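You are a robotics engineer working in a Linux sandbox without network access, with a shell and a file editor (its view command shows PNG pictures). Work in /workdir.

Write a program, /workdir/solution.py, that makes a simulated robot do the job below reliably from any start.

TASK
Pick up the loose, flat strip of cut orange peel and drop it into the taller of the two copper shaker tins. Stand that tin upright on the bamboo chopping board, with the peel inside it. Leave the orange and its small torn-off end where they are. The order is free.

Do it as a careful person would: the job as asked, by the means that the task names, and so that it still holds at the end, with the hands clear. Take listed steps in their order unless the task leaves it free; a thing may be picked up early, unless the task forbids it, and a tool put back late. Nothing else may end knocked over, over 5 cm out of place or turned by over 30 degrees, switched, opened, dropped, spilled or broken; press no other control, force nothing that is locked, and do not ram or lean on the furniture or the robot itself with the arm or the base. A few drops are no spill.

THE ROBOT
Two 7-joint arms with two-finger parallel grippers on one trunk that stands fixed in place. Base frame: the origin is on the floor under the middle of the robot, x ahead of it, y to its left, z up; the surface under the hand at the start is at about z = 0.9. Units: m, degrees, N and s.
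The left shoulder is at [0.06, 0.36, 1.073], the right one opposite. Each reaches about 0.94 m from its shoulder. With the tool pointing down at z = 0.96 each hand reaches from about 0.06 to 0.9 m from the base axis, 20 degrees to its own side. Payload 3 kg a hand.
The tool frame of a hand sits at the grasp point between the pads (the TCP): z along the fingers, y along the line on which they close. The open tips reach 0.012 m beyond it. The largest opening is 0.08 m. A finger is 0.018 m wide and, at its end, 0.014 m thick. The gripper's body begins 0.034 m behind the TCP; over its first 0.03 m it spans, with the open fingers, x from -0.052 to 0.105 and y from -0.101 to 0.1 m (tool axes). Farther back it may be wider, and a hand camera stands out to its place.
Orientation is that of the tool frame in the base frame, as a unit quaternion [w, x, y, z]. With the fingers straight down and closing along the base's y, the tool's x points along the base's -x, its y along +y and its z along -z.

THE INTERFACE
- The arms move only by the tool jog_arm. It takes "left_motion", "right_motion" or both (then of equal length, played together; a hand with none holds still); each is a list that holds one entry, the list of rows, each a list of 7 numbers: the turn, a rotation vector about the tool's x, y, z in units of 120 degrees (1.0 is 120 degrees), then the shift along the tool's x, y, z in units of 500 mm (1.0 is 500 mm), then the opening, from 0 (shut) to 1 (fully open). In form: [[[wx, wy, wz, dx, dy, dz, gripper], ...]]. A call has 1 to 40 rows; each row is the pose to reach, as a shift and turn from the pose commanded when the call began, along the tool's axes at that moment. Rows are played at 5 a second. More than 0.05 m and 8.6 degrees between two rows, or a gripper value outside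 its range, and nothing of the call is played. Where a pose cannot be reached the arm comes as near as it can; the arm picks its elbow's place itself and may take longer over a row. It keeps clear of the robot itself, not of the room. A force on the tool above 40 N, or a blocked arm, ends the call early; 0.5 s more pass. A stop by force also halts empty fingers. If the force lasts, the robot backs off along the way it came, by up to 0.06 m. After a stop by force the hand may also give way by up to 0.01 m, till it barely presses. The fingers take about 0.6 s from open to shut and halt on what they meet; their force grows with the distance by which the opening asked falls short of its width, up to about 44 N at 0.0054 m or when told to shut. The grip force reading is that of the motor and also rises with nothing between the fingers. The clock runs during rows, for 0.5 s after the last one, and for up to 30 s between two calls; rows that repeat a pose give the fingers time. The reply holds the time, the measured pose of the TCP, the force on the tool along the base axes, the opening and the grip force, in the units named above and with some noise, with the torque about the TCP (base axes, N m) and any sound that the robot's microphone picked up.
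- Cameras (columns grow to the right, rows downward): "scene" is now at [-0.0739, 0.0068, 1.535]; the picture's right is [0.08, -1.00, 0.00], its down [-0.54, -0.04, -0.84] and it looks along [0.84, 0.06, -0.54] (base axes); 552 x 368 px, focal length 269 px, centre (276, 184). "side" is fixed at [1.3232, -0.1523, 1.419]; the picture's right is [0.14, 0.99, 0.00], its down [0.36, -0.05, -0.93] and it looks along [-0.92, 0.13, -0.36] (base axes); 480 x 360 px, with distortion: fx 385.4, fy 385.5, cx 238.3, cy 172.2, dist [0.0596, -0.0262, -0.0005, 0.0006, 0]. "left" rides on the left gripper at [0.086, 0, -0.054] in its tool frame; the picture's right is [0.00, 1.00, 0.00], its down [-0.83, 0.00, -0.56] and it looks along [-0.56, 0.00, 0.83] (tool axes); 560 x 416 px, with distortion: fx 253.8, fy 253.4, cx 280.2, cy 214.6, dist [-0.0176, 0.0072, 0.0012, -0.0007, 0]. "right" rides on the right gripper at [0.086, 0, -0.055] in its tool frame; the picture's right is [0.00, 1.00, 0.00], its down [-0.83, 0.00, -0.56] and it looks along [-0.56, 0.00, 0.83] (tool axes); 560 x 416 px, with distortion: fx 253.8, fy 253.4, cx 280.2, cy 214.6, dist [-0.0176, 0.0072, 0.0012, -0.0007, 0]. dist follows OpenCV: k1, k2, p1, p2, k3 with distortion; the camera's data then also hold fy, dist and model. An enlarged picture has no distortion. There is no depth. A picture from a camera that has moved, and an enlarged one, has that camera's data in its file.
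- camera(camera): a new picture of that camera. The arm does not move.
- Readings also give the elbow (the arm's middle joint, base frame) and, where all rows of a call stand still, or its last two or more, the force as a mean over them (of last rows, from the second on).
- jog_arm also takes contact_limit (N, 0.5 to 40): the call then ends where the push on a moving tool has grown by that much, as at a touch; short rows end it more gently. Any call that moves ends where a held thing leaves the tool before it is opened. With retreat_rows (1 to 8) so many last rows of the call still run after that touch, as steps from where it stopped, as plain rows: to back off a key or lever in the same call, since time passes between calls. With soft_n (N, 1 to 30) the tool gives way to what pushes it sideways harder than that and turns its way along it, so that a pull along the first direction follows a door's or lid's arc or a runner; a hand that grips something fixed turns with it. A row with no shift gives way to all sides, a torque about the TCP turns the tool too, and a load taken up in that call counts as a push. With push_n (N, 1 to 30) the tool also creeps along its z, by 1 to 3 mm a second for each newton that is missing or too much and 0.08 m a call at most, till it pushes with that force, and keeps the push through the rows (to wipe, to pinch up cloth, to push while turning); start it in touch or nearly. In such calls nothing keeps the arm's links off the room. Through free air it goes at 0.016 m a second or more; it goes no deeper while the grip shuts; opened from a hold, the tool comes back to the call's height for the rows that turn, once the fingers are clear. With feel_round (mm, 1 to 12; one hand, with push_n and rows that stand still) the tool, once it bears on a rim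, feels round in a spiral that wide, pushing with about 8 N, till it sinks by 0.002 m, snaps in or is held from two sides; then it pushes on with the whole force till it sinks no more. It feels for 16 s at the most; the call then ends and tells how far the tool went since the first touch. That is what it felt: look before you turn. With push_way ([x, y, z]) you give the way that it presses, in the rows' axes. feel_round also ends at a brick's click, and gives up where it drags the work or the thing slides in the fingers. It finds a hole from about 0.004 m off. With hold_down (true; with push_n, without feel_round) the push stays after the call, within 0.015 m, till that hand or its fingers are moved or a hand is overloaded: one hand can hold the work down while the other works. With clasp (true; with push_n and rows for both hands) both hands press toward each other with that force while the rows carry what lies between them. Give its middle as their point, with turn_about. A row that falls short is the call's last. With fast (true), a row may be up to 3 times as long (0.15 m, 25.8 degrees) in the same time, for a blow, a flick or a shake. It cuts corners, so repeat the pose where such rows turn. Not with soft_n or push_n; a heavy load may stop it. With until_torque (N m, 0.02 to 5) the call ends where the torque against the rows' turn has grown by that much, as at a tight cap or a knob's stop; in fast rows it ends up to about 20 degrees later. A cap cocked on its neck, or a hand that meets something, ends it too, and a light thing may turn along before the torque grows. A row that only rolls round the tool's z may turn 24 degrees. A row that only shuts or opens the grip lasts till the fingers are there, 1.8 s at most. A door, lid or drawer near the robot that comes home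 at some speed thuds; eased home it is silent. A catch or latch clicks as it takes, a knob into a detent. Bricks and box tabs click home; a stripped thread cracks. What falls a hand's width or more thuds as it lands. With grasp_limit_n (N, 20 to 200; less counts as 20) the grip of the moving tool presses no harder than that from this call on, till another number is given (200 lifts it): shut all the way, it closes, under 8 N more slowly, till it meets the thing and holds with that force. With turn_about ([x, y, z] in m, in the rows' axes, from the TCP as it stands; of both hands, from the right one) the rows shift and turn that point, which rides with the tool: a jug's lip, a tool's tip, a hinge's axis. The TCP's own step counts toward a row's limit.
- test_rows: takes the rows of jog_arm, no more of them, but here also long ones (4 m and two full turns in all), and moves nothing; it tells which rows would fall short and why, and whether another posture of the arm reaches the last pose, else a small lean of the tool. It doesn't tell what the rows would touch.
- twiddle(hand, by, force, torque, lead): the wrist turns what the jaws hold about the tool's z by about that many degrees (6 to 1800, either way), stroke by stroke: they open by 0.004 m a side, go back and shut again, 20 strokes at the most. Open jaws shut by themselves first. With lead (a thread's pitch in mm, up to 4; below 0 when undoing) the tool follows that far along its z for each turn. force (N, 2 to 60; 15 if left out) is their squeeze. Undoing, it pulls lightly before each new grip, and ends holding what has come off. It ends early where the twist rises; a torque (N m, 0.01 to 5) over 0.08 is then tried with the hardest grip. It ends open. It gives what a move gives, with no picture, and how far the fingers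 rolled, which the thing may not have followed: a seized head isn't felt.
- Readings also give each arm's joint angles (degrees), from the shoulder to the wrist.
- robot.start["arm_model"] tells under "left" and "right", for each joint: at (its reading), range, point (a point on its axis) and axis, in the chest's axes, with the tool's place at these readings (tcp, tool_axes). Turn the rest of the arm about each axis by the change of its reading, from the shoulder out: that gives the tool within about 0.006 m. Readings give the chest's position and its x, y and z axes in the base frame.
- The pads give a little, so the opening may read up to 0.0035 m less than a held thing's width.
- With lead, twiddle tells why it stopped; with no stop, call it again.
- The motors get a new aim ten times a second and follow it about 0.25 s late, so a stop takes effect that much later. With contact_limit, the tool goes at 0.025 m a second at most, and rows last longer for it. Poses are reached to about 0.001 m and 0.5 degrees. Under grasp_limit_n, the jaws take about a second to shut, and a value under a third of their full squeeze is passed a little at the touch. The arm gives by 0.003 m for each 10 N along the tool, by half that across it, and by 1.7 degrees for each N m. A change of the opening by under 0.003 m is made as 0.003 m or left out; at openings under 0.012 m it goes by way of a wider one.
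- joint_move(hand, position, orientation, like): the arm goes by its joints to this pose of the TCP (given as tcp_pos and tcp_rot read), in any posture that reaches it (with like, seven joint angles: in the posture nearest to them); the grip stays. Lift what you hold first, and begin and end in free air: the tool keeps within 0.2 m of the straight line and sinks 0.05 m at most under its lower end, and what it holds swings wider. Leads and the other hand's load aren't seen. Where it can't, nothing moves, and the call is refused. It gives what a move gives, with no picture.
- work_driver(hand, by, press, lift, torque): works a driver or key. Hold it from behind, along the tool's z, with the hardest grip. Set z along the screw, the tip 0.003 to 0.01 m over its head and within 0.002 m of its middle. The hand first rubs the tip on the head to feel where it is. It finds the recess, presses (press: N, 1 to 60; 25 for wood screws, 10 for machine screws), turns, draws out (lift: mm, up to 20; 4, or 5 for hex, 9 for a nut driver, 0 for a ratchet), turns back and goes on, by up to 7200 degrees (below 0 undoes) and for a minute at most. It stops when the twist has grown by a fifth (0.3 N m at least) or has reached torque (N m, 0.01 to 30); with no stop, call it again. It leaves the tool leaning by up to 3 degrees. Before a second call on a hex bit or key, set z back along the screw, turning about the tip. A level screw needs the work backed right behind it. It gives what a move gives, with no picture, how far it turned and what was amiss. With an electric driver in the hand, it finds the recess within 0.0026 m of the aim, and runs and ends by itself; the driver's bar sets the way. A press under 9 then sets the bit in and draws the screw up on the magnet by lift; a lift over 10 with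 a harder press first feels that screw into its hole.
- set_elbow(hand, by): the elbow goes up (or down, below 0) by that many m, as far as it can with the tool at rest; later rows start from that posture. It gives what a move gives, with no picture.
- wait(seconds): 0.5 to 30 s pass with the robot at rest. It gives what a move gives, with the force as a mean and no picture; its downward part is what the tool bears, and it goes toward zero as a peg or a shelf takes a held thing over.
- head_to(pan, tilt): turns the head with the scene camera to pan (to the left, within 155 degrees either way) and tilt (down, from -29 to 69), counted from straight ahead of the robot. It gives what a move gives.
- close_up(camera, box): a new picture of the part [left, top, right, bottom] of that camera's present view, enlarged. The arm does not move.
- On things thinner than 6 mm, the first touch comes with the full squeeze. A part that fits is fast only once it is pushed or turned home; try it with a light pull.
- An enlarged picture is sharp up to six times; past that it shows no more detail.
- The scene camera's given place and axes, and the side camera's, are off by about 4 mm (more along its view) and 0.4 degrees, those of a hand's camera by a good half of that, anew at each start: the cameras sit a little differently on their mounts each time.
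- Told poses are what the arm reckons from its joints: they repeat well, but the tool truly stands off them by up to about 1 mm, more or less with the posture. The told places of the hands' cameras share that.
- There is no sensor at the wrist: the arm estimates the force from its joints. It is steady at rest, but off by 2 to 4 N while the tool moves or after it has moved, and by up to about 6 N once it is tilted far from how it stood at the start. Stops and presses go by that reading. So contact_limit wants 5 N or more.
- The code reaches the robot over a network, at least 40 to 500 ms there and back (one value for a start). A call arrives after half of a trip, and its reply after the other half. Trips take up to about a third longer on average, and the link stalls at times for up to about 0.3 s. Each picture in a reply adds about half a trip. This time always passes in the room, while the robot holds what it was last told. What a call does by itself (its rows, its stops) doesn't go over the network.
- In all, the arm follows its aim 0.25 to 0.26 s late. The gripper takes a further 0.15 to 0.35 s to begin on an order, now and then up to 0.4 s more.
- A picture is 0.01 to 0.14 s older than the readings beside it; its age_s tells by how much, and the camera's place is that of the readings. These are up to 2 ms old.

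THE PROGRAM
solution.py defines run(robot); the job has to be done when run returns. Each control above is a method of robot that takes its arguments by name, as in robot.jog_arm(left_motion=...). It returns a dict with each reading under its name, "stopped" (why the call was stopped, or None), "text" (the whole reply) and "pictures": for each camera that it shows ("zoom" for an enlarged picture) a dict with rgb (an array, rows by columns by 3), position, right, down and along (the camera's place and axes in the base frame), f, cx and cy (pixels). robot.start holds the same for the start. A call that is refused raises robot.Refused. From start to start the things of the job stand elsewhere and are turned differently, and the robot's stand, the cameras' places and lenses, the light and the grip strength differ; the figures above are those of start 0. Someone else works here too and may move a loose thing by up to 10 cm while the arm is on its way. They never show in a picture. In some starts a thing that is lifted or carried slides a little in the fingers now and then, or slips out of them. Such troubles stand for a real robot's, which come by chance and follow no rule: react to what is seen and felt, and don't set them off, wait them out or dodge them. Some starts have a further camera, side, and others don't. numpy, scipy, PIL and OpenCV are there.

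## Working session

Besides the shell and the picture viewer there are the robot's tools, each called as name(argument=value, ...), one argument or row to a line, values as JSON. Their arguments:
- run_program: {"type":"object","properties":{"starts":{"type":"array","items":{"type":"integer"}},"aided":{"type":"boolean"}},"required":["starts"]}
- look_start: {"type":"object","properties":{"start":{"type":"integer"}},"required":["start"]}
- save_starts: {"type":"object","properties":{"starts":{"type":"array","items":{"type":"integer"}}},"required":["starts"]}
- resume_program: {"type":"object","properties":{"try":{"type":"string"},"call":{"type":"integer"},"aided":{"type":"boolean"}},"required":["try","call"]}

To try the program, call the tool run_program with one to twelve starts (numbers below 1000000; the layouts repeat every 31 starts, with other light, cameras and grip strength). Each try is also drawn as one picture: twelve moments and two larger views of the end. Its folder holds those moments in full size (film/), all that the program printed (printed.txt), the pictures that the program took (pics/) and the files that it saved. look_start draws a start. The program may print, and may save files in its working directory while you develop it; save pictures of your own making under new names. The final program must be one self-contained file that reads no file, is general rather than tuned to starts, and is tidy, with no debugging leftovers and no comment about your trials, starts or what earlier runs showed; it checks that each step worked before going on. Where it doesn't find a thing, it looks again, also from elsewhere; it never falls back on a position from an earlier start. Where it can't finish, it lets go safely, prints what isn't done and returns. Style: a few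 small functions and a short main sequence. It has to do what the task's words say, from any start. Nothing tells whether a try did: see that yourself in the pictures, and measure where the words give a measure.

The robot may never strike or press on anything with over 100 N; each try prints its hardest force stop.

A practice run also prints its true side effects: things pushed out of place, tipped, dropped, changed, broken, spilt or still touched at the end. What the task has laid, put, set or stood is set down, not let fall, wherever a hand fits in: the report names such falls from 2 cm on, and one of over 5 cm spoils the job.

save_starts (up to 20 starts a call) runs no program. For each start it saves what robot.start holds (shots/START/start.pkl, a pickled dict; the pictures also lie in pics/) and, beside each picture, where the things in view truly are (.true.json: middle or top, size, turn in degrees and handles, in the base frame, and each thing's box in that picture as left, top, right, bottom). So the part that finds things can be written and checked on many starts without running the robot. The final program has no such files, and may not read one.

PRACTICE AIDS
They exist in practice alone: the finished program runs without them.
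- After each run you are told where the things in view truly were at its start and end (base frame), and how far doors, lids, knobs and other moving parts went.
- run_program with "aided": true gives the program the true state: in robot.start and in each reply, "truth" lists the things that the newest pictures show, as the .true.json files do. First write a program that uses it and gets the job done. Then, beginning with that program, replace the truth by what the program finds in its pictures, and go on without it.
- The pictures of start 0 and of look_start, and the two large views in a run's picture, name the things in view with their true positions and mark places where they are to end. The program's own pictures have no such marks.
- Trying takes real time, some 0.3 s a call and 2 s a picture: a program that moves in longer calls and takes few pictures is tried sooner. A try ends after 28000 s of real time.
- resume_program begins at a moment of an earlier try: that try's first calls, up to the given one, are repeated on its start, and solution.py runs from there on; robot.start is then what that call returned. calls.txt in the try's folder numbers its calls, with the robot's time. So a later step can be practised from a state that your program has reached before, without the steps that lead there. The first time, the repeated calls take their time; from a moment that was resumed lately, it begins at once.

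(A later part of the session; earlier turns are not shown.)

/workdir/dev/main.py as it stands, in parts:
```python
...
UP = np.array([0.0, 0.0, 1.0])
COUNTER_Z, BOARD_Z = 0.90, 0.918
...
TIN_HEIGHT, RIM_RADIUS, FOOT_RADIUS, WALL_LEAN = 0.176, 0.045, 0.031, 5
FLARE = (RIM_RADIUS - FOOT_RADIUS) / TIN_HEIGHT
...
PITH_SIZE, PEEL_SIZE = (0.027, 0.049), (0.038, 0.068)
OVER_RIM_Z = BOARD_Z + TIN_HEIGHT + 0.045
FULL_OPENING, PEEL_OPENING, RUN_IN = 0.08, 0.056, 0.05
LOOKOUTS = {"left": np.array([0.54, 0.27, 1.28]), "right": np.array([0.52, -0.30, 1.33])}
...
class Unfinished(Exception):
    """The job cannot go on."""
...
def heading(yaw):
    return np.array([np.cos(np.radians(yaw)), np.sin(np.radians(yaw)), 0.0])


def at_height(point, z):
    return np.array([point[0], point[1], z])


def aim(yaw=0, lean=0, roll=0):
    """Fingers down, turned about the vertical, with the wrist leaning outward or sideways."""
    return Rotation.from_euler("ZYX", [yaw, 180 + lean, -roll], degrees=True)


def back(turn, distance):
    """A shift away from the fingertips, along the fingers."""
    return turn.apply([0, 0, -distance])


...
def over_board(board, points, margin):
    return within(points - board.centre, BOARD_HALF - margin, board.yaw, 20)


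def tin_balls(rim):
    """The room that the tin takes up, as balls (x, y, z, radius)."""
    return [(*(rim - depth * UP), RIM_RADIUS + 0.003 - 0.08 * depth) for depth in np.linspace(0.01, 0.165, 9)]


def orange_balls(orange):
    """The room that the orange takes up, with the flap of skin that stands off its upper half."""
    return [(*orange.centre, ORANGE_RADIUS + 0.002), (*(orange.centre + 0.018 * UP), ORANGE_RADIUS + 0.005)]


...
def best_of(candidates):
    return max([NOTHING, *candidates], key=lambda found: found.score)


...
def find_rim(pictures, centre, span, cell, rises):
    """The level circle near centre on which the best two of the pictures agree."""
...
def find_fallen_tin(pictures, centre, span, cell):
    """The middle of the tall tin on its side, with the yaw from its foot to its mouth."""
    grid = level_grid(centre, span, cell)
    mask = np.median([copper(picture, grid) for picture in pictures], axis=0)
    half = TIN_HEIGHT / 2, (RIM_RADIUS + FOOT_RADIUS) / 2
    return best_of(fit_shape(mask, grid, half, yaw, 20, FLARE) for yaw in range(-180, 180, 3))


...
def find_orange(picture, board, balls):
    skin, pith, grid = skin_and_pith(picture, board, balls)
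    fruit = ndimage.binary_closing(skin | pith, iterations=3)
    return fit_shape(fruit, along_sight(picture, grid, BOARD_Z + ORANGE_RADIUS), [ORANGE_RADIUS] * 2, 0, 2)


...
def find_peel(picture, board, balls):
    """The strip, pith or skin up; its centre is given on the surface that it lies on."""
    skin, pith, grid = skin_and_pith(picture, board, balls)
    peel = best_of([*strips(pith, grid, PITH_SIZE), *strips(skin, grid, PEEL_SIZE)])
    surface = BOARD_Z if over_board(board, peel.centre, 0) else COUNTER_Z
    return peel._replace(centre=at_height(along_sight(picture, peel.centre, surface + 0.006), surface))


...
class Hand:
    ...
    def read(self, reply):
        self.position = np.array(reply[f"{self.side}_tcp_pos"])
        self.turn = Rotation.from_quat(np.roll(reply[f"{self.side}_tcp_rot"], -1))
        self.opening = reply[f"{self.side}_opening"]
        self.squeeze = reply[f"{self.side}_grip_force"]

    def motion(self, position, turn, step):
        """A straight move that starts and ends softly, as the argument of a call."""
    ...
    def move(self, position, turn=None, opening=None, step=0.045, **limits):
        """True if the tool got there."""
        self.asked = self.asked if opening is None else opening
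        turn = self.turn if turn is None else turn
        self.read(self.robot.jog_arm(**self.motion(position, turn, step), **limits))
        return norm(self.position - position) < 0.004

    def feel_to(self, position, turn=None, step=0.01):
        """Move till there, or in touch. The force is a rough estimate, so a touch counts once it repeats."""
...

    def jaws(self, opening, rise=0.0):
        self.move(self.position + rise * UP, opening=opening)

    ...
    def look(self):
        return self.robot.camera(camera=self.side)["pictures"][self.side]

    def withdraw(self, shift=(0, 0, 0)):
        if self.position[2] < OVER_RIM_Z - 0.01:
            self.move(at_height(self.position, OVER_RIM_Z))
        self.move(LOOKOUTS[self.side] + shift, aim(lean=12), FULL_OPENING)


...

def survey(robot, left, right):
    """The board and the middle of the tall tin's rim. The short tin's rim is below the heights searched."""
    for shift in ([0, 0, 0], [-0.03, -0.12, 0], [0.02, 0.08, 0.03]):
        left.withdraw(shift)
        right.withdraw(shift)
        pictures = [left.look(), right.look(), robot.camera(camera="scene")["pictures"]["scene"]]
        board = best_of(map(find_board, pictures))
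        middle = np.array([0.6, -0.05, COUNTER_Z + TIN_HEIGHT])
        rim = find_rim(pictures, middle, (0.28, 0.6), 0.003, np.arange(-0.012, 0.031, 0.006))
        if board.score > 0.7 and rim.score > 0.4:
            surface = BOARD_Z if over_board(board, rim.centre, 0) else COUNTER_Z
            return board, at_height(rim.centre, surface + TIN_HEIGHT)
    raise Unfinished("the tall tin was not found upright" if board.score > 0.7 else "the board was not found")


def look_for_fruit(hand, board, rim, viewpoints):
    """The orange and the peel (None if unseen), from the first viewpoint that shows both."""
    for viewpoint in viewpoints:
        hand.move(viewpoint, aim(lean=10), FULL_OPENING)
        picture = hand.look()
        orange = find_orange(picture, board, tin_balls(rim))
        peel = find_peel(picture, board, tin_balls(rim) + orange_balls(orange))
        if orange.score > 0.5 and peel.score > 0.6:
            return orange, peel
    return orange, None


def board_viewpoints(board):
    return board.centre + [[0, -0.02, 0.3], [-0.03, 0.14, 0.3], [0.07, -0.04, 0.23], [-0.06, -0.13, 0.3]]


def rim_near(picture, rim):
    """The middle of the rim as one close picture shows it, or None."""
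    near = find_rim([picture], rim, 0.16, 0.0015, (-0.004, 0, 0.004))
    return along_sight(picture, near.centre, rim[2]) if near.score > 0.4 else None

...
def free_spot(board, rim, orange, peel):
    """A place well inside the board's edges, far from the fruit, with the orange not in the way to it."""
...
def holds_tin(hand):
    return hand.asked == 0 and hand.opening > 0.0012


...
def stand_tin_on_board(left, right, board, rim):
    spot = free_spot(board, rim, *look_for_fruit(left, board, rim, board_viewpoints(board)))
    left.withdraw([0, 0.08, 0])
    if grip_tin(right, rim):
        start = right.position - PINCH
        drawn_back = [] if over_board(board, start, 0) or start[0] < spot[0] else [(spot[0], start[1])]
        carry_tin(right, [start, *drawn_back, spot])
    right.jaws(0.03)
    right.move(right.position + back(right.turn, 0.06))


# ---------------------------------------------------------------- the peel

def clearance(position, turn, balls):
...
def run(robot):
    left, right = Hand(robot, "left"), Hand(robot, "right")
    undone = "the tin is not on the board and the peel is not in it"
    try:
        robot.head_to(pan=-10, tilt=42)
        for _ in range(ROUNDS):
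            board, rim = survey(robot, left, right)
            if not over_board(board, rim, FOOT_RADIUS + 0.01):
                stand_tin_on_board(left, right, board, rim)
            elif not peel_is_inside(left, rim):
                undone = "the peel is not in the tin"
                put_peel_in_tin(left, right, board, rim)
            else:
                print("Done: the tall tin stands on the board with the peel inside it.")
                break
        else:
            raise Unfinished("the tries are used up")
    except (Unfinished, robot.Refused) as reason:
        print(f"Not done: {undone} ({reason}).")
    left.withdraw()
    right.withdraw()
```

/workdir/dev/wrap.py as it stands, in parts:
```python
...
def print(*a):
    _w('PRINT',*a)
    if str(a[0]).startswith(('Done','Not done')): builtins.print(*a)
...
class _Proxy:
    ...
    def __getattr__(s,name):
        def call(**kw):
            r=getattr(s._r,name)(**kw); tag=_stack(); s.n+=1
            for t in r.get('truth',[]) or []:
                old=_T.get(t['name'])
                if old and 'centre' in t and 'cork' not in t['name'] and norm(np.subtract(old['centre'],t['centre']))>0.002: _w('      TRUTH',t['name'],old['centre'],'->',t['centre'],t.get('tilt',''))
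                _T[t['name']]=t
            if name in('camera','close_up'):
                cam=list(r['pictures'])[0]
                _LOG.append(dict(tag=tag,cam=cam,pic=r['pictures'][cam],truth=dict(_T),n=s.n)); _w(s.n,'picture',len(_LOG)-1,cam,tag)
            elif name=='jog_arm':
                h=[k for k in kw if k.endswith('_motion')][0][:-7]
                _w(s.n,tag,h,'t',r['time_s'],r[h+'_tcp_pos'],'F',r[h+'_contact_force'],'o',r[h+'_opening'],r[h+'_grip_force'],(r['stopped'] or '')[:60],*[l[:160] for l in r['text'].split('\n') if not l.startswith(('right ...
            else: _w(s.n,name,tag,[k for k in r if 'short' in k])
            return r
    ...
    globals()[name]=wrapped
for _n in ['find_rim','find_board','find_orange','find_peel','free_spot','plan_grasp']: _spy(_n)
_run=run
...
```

```bash
cd /workdir/dev; python - <<'E'
s=open('main.py').read()
def rep(a,b,n=1):
    global s
    assert a in s,a
    s=s.replace(a,b) if n==0 else s.replace(a,b,n)
rep('''def tin_balls(rim):
    """The room that the tin takes up, as balls (x, y, z, radius)."""
    return [(*(rim - depth * UP), RIM_RADIUS + 0.003 - 0.08 * depth) for depth in np.linspace(0.01, 0.165, 9)]
''','''def surface_under(board, point):
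    return BOARD_Z if over_board(board, point, 0) else COUNTER_Z


def tin_balls(rim, axis=UP):
    """The room that the tin takes up, as balls (x, y, z, radius)."""
    return [(*(rim - depth * axis), RIM_RADIUS + 0.003 - FLARE * depth) for depth in np.linspace(0.01, 0.165, 9)]
''')
rep('''    surface = BOARD_Z if over_board(board, peel.centre, 0) else COUNTER_Z
''','''    surface = surface_under(board, peel.centre)
''')
rep('''        self.squeeze = reply[f"{self.side}_grip_force"]
''','''        self.squeeze = reply[f"{self.side}_grip_force"]
        self.joints = reply[f"{self.side}_joint angles"]
''')
rep('''    def jaws(self,''','''    def swing_to(self, position, turn, like):
        """A wide turn of the wrist in free air, into the posture nearest to these joint angles."""
        orientation = np.roll(turn.as_quat(), 1).tolist()
        self.read(self.robot.joint_move(hand=self.side, position=position.tolist(), orientation=orientation, like=like))

    def jaws(self,''')
old=s[s.index('def survey('):s.index('def board_viewpoints')]
rep(old,'''def survey(robot, left, right):
    """The board, and either the middle of the standing tall tin's rim or that tin on its side.

    The short tin's rim is below the heights searched.
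    """
    middle, span = np.array([0.6, -0.05, COUNTER_Z]), (0.28, 0.6)
    for shift in ([0, 0, 0], [-0.03, -0.12, 0], [0.02, 0.08, 0.03]):
        left.withdraw(shift)
        right.withdraw(shift)
        pictures = [left.look(), right.look(), robot.camera(camera="scene")["pictures"]["scene"]]
        board = best_of(map(find_board, pictures))
        if board.score < 0.7:
            continue
        rim = find_rim(pictures, middle + TIN_HEIGHT * UP, span, 0.003, np.arange(-0.012, 0.031, 0.006))
        if rim.score > 0.4:
            return board, at_height(rim.centre, surface_under(board, rim.centre) + TIN_HEIGHT), None
        fallen = find_fallen_tin(pictures, middle + RIM_RADIUS * UP, span, 0.003)
        if fallen.score > 0.6:
            return board, None, fallen
    raise Unfinished("the tall tin was not found" if board.score > 0.7 else "the board was not found")


def look_for_fruit(hand, board, tin, viewpoints):
    """The orange and the peel (None if unseen), from the first viewpoint that shows both beside the tin."""
    for viewpoint in viewpoints:
        hand.move(viewpoint, aim(lean=10), FULL_OPENING)
        picture = hand.look()
        orange = find_orange(picture, board, tin)
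        peel = find_peel(picture, board, tin + orange_balls(orange))
        if orange.score > 0.5 and peel.score > 0.6:
            return orange, peel
    return orange, None


''')
rep("look_for_fruit(left, board, rim,","look_for_fruit(left, board, tin_balls(rim),",0)
rep('''# ---------------------------------------------------------------- the peel
''','''def clasp_body(hand, axis_point, turn):
    """Lower the open jaws over the lying tin till the palm meets it, and shut them. True if it is held."""
    hand.move(axis_point + 0.07 * UP, turn, FULL_OPENING, step=0.03)
    hand.feel_to(axis_point - 0.01 * UP, turn)
    if hand.position[2] < axis_point[2] + 0.02:
        hand.move(hand.position + 0.003 * UP)
        hand.jaws(0)
    return holds_tin(hand) and hand.opening > 0.055


def grip_fallen_tin(hand, board, tin):
    """Take the tin round its body, with its mouth under the hand's camera. True if it is held.

    On the crowded counter it is first drawn back by its foot, toward the free place that it fell from.
    """
    height = surface_under(board, tin.centre) + (RIM_RADIUS + FOOT_RADIUS) / 2
    hand.move(at_height(tin.centre, CLEAR_Z) + [0.062, 0, 0], aim(lean=20))
    tin = find_fallen_tin([hand.look()], at_height(tin.centre, height), 0.15, 0.0015)
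    if tin.score < 0.6:
        return False
    axis, turn = heading(tin.yaw) + FLARE * UP, aim(tin.yaw + 180)
    body = tin.centre + (BODY_GRIP - TIN_HEIGHT / 2) * axis
    draw = 0 * axis if over_board(board, tin.centre, 0) else (0.015 - BODY_GRIP) * heading(tin.yaw)
    hand.swing_to(at_height(body + draw, CLEAR_Z + 0.04), turn, hand.joints)
    if draw.any():
        if not clasp_body(hand, body + draw, turn):
            return False
        hand.feel_to(hand.position + draw, turn)
        hand.jaws(FULL_OPENING)
    return clasp_body(hand, body + draw, turn)


def stand_fallen_tin(left, right, board, tin):
    axis = heading(tin.yaw)
    fruit = look_for_fruit(left, board, tin_balls(tin.centre + TIN_HEIGHT / 2 * axis, axis), board_viewpoints(board))
    spot = free_spot(board, board.centre - [0.3, 0.1, 0], *fruit)
    left.withdraw([0, 0.15, 0])
    posture, level = right.joints, aim(180, 90 - WALL_LEAN)
    if grip_fallen_tin(right, board, tin):
        right.move(at_height(right.position, CLEAR_Z + 0.04), step=0.02)
        right.move(at_height(spot, CLEAR_Z + 0.04), step=0.02)
        right.swing_to(at_height(spot, CLEAR_Z), level, posture)
        right.move(spot + (BODY_GRIP + 0.03) * UP, level, step=0.02)
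        right.feel_to(spot + (BODY_GRIP - 0.02) * UP, level, step=0.004)
    right.jaws(FULL_OPENING)
    right.move(right.position + back(right.turn, 0.07), step=0.02)
    right.move(at_height(right.position, CLEAR_Z + 0.04))
    right.swing_to(LOOKOUTS["right"], aim(lean=12), posture)


# ---------------------------------------------------------------- the peel
''')
rep('''            board, rim = survey(robot, left, right)
            if not over_board''','''            board, rim, fallen = survey(robot, left, right)
            if fallen:
                stand_fallen_tin(left, right, board, fallen)
            elif not over_board''')
rep('''OVER_RIM_Z = ''','''BODY_GRIP = 0.06  # from the foot of a fallen tin to the grasp point
CLEAR_Z = 1.23
OVER_RIM_Z = ''')
open('main.py','w').write(s)
w=open('wrap.py').read()
w=w.replace("elif name=='jog_arm':\n                h=[k for k in kw if k.endswith('_motion')][0][:-7]","elif name in ('jog_arm','joint_move'):\n                h=kw.get('hand') or [k for k in kw if k.endswith('_motion')][0][:-7]")
w=w.replace("(r['stopped'] or '')[:60],","r[h+'_joint angles'] if 'fallen' in tag or 'clasp' in tag else '',(r['stopped'] or '')[:60],")
w=w.replace("['find_rim',","['find_fallen_tin','find_rim',")
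open('wrap.py','w').write(w)
E
python -c "
from main import *
print(np.round(aim(180,85).as_matrix(),2), np.round(aim(180,-85).as_matrix(),2))"
```

```text
[[ 0.09 -0.    1.  ]
 [-0.   -1.   -0.  ]
 [ 1.    0.   -0.09]] [[ 0.09 -0.   -1.  ]
 [-0.   -1.    0.  ]
 [-1.   -0.   -0.09]]
```

```bash
cd /workdir; cat dev/main.py dev/wrap.py > solution.py
```

```text
(no output)
```

resume_program(
  try="018_start37",
  call=15,
  aided=true,
)

```text
start 37: the program ran to its end; ended at 154 s after 73 calls; force stops 0; side effects: none; picture: runs/022_start37/film.png
truly, at the start (base frame, m): orange peel middle [0.701, 0.101, 0.923]; large copper shaker tin middle [0.562, -0.21, 0.988], turned -95.0 degrees; chopping board top [0.628, 0.092, 0.918], turned 88.0 degrees; cork stopper middle [0.75, -0.189, 1.158], turned 129.0 degrees; bitters cap middle [0.67, -0.196, 1.062], turned 112.0 degrees; cork stopper middle [0.854, -0.259, 1.158], turned 142.0 degrees; bitters bottle middle [0.67, -0.196, 0.984], turned 112.0 degrees; rye whiskey bottle middle [0.75, -0.189, 1.029], turned 129.0 degrees; gilt glass mug middle [0.686, -0.394, 0.946], turned 18.0 degrees; wheat whiskey bottle middle [0.854, -0.259, 1.029], turned 142.0 degrees; torn orange end middle [0.582, -0.117, 0.917], turned 90.0 degrees; gilt rocks glass middle [0.535, -0.5, 0.946], turned 110.0 degrees; tall copper jigger middle [0.65, -0.565, 0.961], turned 90.0 degrees; part-peeled orange middle [0.641, 0.137, 0.955], turned 90.0 degrees; half-lifted orange peel middle [0.668, 0.113, 0.968], turned 90.0 degrees
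truly, at the end (base frame, m): orange peel middle [0.546, 0.004, 0.935]; large copper shaker tin middle [0.548, 0.001, 1.007], turned 13.0 degrees; chopping board top [0.628, 0.092, 0.918], turned 88.0 degrees; cork stopper middle [0.75, -0.189, 1.158], turned 129.0 degrees; bitters cap middle [0.67, -0.196, 1.062], turned 112.0 degrees; part-peeled orange middle [0.641, 0.137, 0.955], turned 90.0 degrees; half-lifted orange peel middle [0.668, 0.113, 0.968], turned 90.0 degrees; cork stopper middle [0.854, -0.259, 1.158], turned 142.0 degrees; syrup pump middle [0.588, 0.6, 1.08], slid to -0.0 (shut 0.0, open 0.013); bitters bottle middle [0.67, -0.196, 0.984], turned 112.0 degrees; bamboo chopping board middle [0.628, 0.092, 0.909], turned 88.0 degrees; rye whiskey bottle middle [0.75, -0.189, 1.029], turned 129.0 degrees; gilt glass mug middle [0.686, -0.394, 0.946], turned 18.0 degrees; gilt rocks glass middle [0.535, -0.5, 0.946], turned 110.0 degrees
truly, parts that move: syrup pump slides from 0 (shut) to 13 (open) mm: -0 at the start, -0 to -0 on the way, -0 at the end
Done: the tall tin stands on the board with the peel inside it.
```

```bash
cd /workdir; grep -v -E 'find_board|picture|find_orange|find_peel' runs/022_start37/out.txt | cut -c1-290 | sed -n 4,45p
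```

```text
    find_rim [0.495 0.091 1.076] 0 0.27
    find_fallen_tin [ 0.498 -0.353  0.945] -111 0.89
7 look_for_fruit<stand_fallen_tin left t 32.2 [0.6215, 0.0765, 1.2179] F [-1.5, 0.7, 0.2] o 0.08 0.0 [18.5, 22.4, 9.3, 65.0, 1.4, 101.9, 27.7] 
    free_spot [0.542 0.001 0.918]
9 withdraw<stand_fallen_tin left t 35.7 [0.5407, 0.421, 1.28] F [-0.2, -1.7, -0.7] o 0.08 0.0 [-0.9, -3.7, -5.5, 90.0, -1.4, 105.3, -6.8] 
10 grip_fallen_tin<stand_fallen_tin right t 37.2 [0.5592, -0.3528, 1.2309] F [1.1, -1.6, 1.6] o 0.0794 0.1 [1.4, 3.5, -0.7, 88.1, 0.1, 108.5, 0.5] 
    find_fallen_tin [ 0.504 -0.338  0.938] -114 0.79
12 swing_to<grip_fallen_tin right t 40.4 [0.5334, -0.2715, 1.2703] F [1.7, 0.3, 1.6] o 0.0794 0.0 [40.9, -14.8, -25.7, 103.8, -6.4, 89.6, -50.0] 
13 clasp_body<grip_fallen_tin right t 43.8 [0.5336, -0.2705, 1.0054] F [1.4, -0.1, 1.5] o 0.0794 0.0 [37.9, -7.1, -27.0, 136.4, -4.3, 50.1, -52.0] 
      TRUTH large copper shaker tin [0.499, -0.346, 0.938] -> [0.504, -0.349, 0.937] 85
14 clasp_body<grip_fallen_tin right t 48.2 [0.5344, -0.2718, 0.9294] F [1.1, 0.1, 2.0] o 0.0794 0.1 [37.4, 1.9, -26.8, 140.0, 1.3, 38.4, -56.2] stopped in row 12 (right hand): the force on the tool change
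15 clasp_body<grip_fallen_tin right t 49.5 [0.5336, -0.2715, 0.9318] F [1.7, -0.1, 0.5] o 0.0794 0.1 [37.4, 1.4, -26.8, 140.1, 0.9, 38.7, -56.0] 
      TRUTH large copper shaker tin [0.503, -0.348, 0.937] -> [0.501, -0.348, 0.937] 85
16 clasp_body<grip_fallen_tin right t 51.3 [0.5338, -0.2715, 0.9327] F [0.9, -0.3, 0.0] o 0.0625 28.1 [37.4, 1.3, -26.7, 140.1, 0.9, 38.7, -55.9] 
      TRUTH large copper shaker tin [0.501, -0.348, 0.937] -> [0.519, -0.307, 0.937] 85
17 grip_fallen_tin<stand_fallen_tin right t 54.0 [0.5521, -0.2299, 0.933] F [0.6, -1.0, 1.2] o 0.0624 27.6 [39.0, 5.6, -24.1, 134.8, 3.4, 40.2, -53.5] 
      TRUTH large copper shaker tin [0.519, -0.307, 0.937] -> [0.523, -0.308, 0.938] 85
18 grip_fallen_tin<stand_fallen_tin right t 55.7 [0.5521, -0.2298, 0.933] F [1.7, -0.1, 0.9] o 0.08 0.0 [38.9, 5.6, -24.0, 134.8, 3.7, 40.0, -54.1] 
19 clasp_body<grip_fallen_tin right t 57.4 [0.5336, -0.272, 1.0055] F [1.5, 0.7, -0.4] o 0.08 0.0 [36.2, -7.0, -25.4, 136.2, -3.9, 50.5, -52.7] 
      TRUTH large copper shaker tin [0.523, -0.308, 0.938] -> [0.519, -0.306, 0.937] 85
20 clasp_body<grip_fallen_tin right t 61.4 [0.5342, -0.271, 0.9364] F [2.3, 0.2, 1.0] o 0.08 0.1 [35.8, 0.9, -25.1, 139.7, 0.5, 39.6, -55.3] stopped in row 11 (right hand): the force on the tool change
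21 clasp_body<grip_fallen_tin right t 62.5 [0.5343, -0.271, 0.9364] F [2.1, -0.5, 1.1] o 0.08 0.0 [35.7, 1.0, -25.0, 139.6, 0.5, 39.6, -55.4] stopped in row 2 (right hand): the force on the tool changed
22 clasp_body<grip_fallen_tin right t 63.8 [0.5334, -0.2709, 0.9399] F [1.6, -0.5, -0.3] o 0.08 0.0 [35.7, 0.4, -25.0, 139.7, 0.1, 40.1, -55.1] 
23 clasp_body<grip_fallen_tin right t 65.9 [0.5335, -0.2708, 0.9398] F [1.4, -0.3, -0.3] o 0.0706 27.9 [35.7, 0.4, -25.0, 139.7, 0.2, 40.1, -55.1] 
      TRUTH large copper shaker tin [0.518, -0.306, 0.937] -> [0.518, -0.307, 1.266] 86
24 stand_fallen_tin right t 71.6 [0.5334, -0.2718, 1.2693] F [1.7, 0.5, -2.2] o 0.0706 28.5 [33.4, -14.1, -19.5, 103.9, -4.6, 89.5, -51.2] 
      TRUTH large copper shaker tin [0.518, -0.307, 1.266] -> [0.527, -0.034, 1.268] 86
25 stand_fallen_tin right t 76.5 [0.5413, 0.0011, 1.2706] F [2.0, -0.9, -1.7] o 0.0706 28.0 [42.0, 10.1, -5.9, 76.1, 1.1, 93.9, -29.5] 
      TRUTH large copper shaker tin [0.527, -0.034, 1.268] -> [0.549, 0.002, 1.267] 3
26 swing_to<stand_fallen_tin right t 80.5 [0.5415, 0.0009, 1.2296] F [5.2, 0.7, -0.7] o 0.0706 28.1 [-18.0, -20.8, 56.0, 127.0, -101.1, 33.2, -52.7] 
      TRUTH large copper shaker tin [0.549, 0.002, 1.267] -> [0.55, 0.001, 1.046] 3
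27 stand_fallen_tin right t 84.6 [0.5424, 0.0005, 1.0082] F [4.8, 1.9, 0.1] o 0.0706 28.4 [-13.6, 20.9, 63.5, 136.5, -131.2, 76.0, -37.5] 
      TRUTH large copper shaker tin [0.55, 0.001, 1.046] -> [0.549, 0.002, 1.009] 1
28 stand_fallen_tin right t 88.3 [0.5428, 0.0013, 0.9699] F [5.2, 1.2, -1.8] o 0.0703 27.5 [-9.0, 28.3, 59.0, 136.2, -135.4, 82.4, -36.5] stopped in row 15 (right hand): the force on the tool change
      TRUTH large copper shaker tin [0.549, 0.002, 1.009] -> [0.548, 0.001, 1.007] 0
29 stand_fallen_tin right t 89.8 [0.5427, 0.0008, 0.9675] F [4.3, 0.5, -1.7] o 0.0702 27.4 [-8.4, 28.6, 58.4, 136.3, -135.8, 83.1, -35.9] stopped in row 4 (right hand): the force on the tool changed
30 stand_fallen_tin right t 91.0 [0.5426, 0.0011, 0.9671] F [3.8, 0.9, -1.5] o 0.0701 27.2 [-8.5, 28.4, 58.4, 136.2, -135.2, 82.3, -36.4] stopped in row 3 (right hand): the force on the tool changed
31 stand_fallen_tin right t 92.7 [0.5426, 0.0012, 0.9674] F [4.0, 0.3, 0.1] o 0.08 0.0 [-8.5, 28.3, 58.4, 136.2, -135.2, 82.2, -36.5] 
32 stand_fallen_tin right t 94.6 [0.4722, 0.0008, 0.9738] F [4.7, 1.1, 0.2] o 0.08 0.1 [-8.6, 21.7, 65.6, 144.0, -126.4, 85.4, -32.9] 
33 stand_fallen_tin right t 97.2 [0.4727, 0.0021, 1.2703] F [4.4, 0.9, -0.2] o 0.08 0.0 [-3.4, -31.9, 44.6, 133.0, -87.1, 31.1, -64.1] 
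34 swing_to<stand_fallen_tin right t 100.2 [0.5199, -0.2999, 1.3298] F [1.6, -2.1, -0.3] o 0.08 0.3 [2.3, -4.2, 4.0, 82.9, 1.9, 113.0, 7.1] 
35 withdraw<survey left t 102.0 [0.5401, 0.2695, 1.2798] F [-0.9, 1.2, -0.3] o 0.08 0.1  
```

View /workdir/runs/022_start37/film.png

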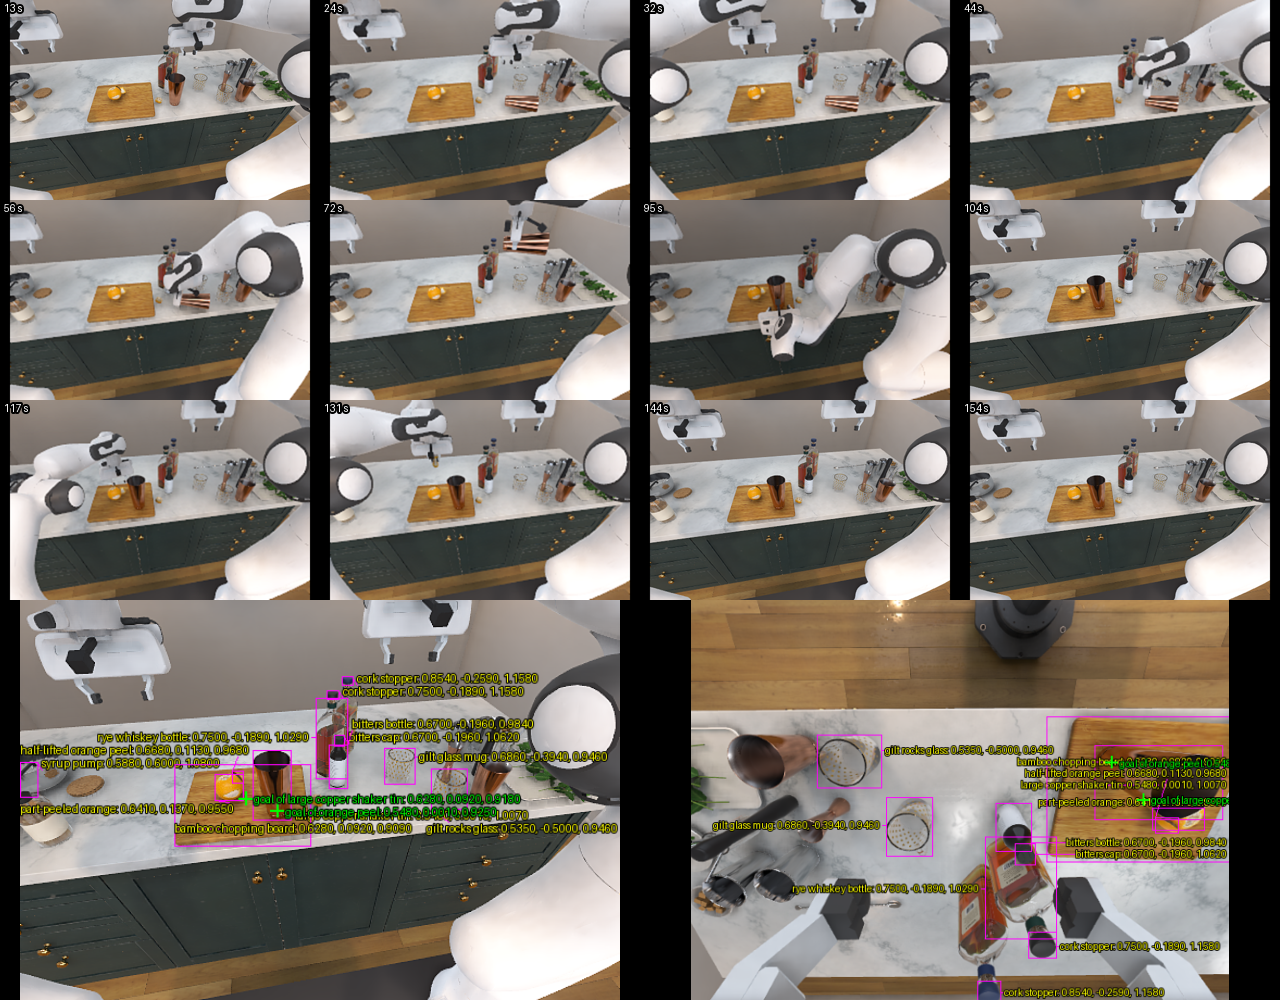

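resume_program(
  try="018_start38",
  call=15,
  aided=true,
)

```text
start 38: the program ran to its end; ended at 236 s after 105 calls; force stops 1, the hardest at 58 N; side effects: tin large was dropped, not set down; picture: runs/023_start38/film.png
truly, at the start (base frame, m): orange peel middle [0.651, 0.201, 0.923]; large copper shaker tin middle [0.477, -0.2, 0.988], turned -166.0 degrees; chopping board top [0.578, 0.192, 0.918], turned 88.0 degrees; cork stopper middle [0.7, -0.089, 1.158], turned 129.0 degrees; bitters cap middle [0.62, -0.096, 1.062], turned 112.0 degrees; half-lifted orange peel middle [0.618, 0.213, 0.968], turned 90.0 degrees; part-peeled orange middle [0.591, 0.237, 0.955], turned 90.0 degrees; cork stopper middle [0.804, -0.159, 1.158], turned 142.0 degrees; bamboo chopping board middle [0.578, 0.192, 0.909], turned 88.0 degrees
truly, at the end (base frame, m): orange peel middle [0.561, 0.093, 0.951]; large copper shaker tin middle [0.543, 0.095, 1.007], turned -138.0 degrees; chopping board top [0.578, 0.192, 0.918], turned 88.0 degrees; cork stopper middle [0.7, -0.089, 1.158], turned 129.0 degrees; half-lifted orange peel middle [0.618, 0.213, 0.968], turned 90.0 degrees; part-peeled orange middle [0.591, 0.237, 0.955], turned 90.0 degrees; bitters cap middle [0.62, -0.096, 1.062], turned 112.0 degrees; cork stopper middle [0.804, -0.159, 1.158], turned 142.0 degrees; bamboo chopping board middle [0.578, 0.192, 0.909], turned 88.0 degrees; tall copper jigger middle [0.6, -0.465, 0.961], turned 90.0 degrees; gilt glass mug middle [0.635, -0.296, 0.946], turned 22.0 degrees; gilt rocks glass middle [0.485, -0.4, 0.946], turned 110.0 degrees; small copper shaker tin middle [0.475, -0.515, 0.964], turned 90.0 degrees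; bitters bottle middle [0.62, -0.096, 0.984], turned 112.0 degrees; rye whiskey bottle middle [0.7, -0.089, 1.029], turned 129.0 degrees; black muddler middle [0.59, -0.575, 1.004], turned 90.0 degrees
truly, parts that move: syrup pump slides from 0 (shut) to 13 (open) mm: -0 at the start, -0 to -0 on the way, -0 at the end
Done: the tall tin stands on the board with the peel inside it.
```

resume_program(
  try="018_start32",
  call=15,
  aided=true,
)

```text
start 32: the program ran to its end; ended at 81 s after 28 calls; force stops 0; side effects: tin large tipped; tin large was dropped, not set down; picture: runs/024_start32/film.png
truly, at the start (base frame, m): orange peel middle [0.651, 0.201, 0.923]; large copper shaker tin middle [0.482, -0.128, 0.988], turned 29.0 degrees; chopping board top [0.578, 0.192, 0.918], turned 88.0 degrees; cork stopper middle [0.7, -0.089, 1.158], turned 129.0 degrees; bitters cap middle [0.62, -0.096, 1.062], turned 112.0 degrees; half-lifted orange peel middle [0.618, 0.213, 0.968], turned 90.0 degrees; part-peeled orange middle [0.591, 0.237, 0.955], turned 90.0 degrees; cork stopper middle [0.804, -0.159, 1.158], turned 142.0 degrees; bamboo chopping board middle [0.578, 0.192, 0.909], turned 88.0 degrees; bitters bottle middle [0.62, -0.096, 0.984], turned 112.0 degrees; rye whiskey bottle middle [0.7, -0.089, 1.029], turned 129.0 degrees; gilt glass mug middle [0.636, -0.294, 0.946], turned 18.0 degrees
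truly, at the end (base frame, m): orange peel middle [0.651, 0.201, 0.923]; large copper shaker tin middle [0.097, 0.168, 0.083], turned -117.0 degrees; chopping board top [0.578, 0.192, 0.918], turned 88.0 degrees; cork stopper middle [0.7, -0.089, 1.158], turned 129.0 degrees; half-lifted orange peel middle [0.618, 0.213, 0.968], turned 90.0 degrees; part-peeled orange middle [0.591, 0.237, 0.955], turned 90.0 degrees; bitters cap middle [0.62, -0.096, 1.062], turned 112.0 degrees; cork stopper middle [0.804, -0.159, 1.158], turned 142.0 degrees; bamboo chopping board middle [0.578, 0.192, 0.909], turned 88.0 degrees; tall copper jigger middle [0.6, -0.465, 0.961], turned 90.0 degrees; gilt glass mug middle [0.636, -0.294, 0.946], turned 18.0 degrees; gilt rocks glass middle [0.496, -0.407, 0.946], turned 95.0 degrees; small copper shaker tin middle [0.475, -0.515, 0.964], turned 90.0 degrees; bitters bottle middle [0.62, -0.096, 0.984], turned 112.0 degrees; rye whiskey bottle middle [0.7, -0.089, 1.029], turned 129.0 degrees; black muddler middle [0.59, -0.575, 1.004], turned 90.0 degrees
truly, parts that move: syrup pump slides from 0 (shut) to 13 (open) mm: -0 at the start, -0 to -0 on the way, -0 at the end
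Not done: the tin is not on the board and the peel is not in it (it found no way there; nothing moved).
```

resume_program(
  try="018_start40",
  call=19,
  aided=true,
)

```text
start 40: the program ran to its end; ended at 87 s after 40 calls; force stops 0; side effects: orange end was pushed out of place; picture: runs/025_start40/film.png
truly, at the start (base frame, m): orange peel middle [0.701, 0.151, 0.923]; large copper shaker tin middle [0.529, -0.212, 0.988], turned 85.0 degrees; chopping board top [0.628, 0.142, 0.918], turned 88.0 degrees; cork stopper middle [0.75, -0.139, 1.158], turned 129.0 degrees; bitters cap middle [0.67, -0.146, 1.062], turned 112.0 degrees; half-lifted orange peel middle [0.668, 0.163, 0.968], turned 90.0 degrees; part-peeled orange middle [0.641, 0.187, 0.955], turned 90.0 degrees
truly, at the end (base frame, m): orange peel middle [0.553, 0.037, 0.935]; large copper shaker tin middle [0.556, 0.036, 1.007], turned 82.0 degrees; chopping board top [0.628, 0.142, 0.918], turned 88.0 degrees; cork stopper middle [0.75, -0.139, 1.158], turned 129.0 degrees; bitters cap middle [0.67, -0.146, 1.062], turned 112.0 degrees; part-peeled orange middle [0.641, 0.187, 0.955], turned 90.0 degrees; half-lifted orange peel middle [0.668, 0.163, 0.968], turned 90.0 degrees; cork stopper middle [0.854, -0.209, 1.158], turned 142.0 degrees; bamboo chopping board middle [0.628, 0.142, 0.909], turned 88.0 degrees; bitters bottle middle [0.67, -0.146, 0.984], turned 112.0 degrees; gilt rocks glass middle [0.535, -0.45, 0.946], turned 110.0 degrees; gilt glass mug middle [0.686, -0.344, 0.946], turned 18.0 degrees; syrup pump middle [0.588, 0.65, 1.08], slid to -0.0 (shut 0.0, open 0.013); rye whiskey bottle middle [0.75, -0.139, 1.029], turned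 129.0 degrees; tall copper jigger middle [0.65, -0.515, 0.961], turned 90.0 degrees
truly, parts that move: syrup pump slides from 0 (shut) to 13 (open) mm: -0 at the start, -0 to -0 on the way, -0 at the end
Done: the tall tin stands on the board with the peel inside it.
```

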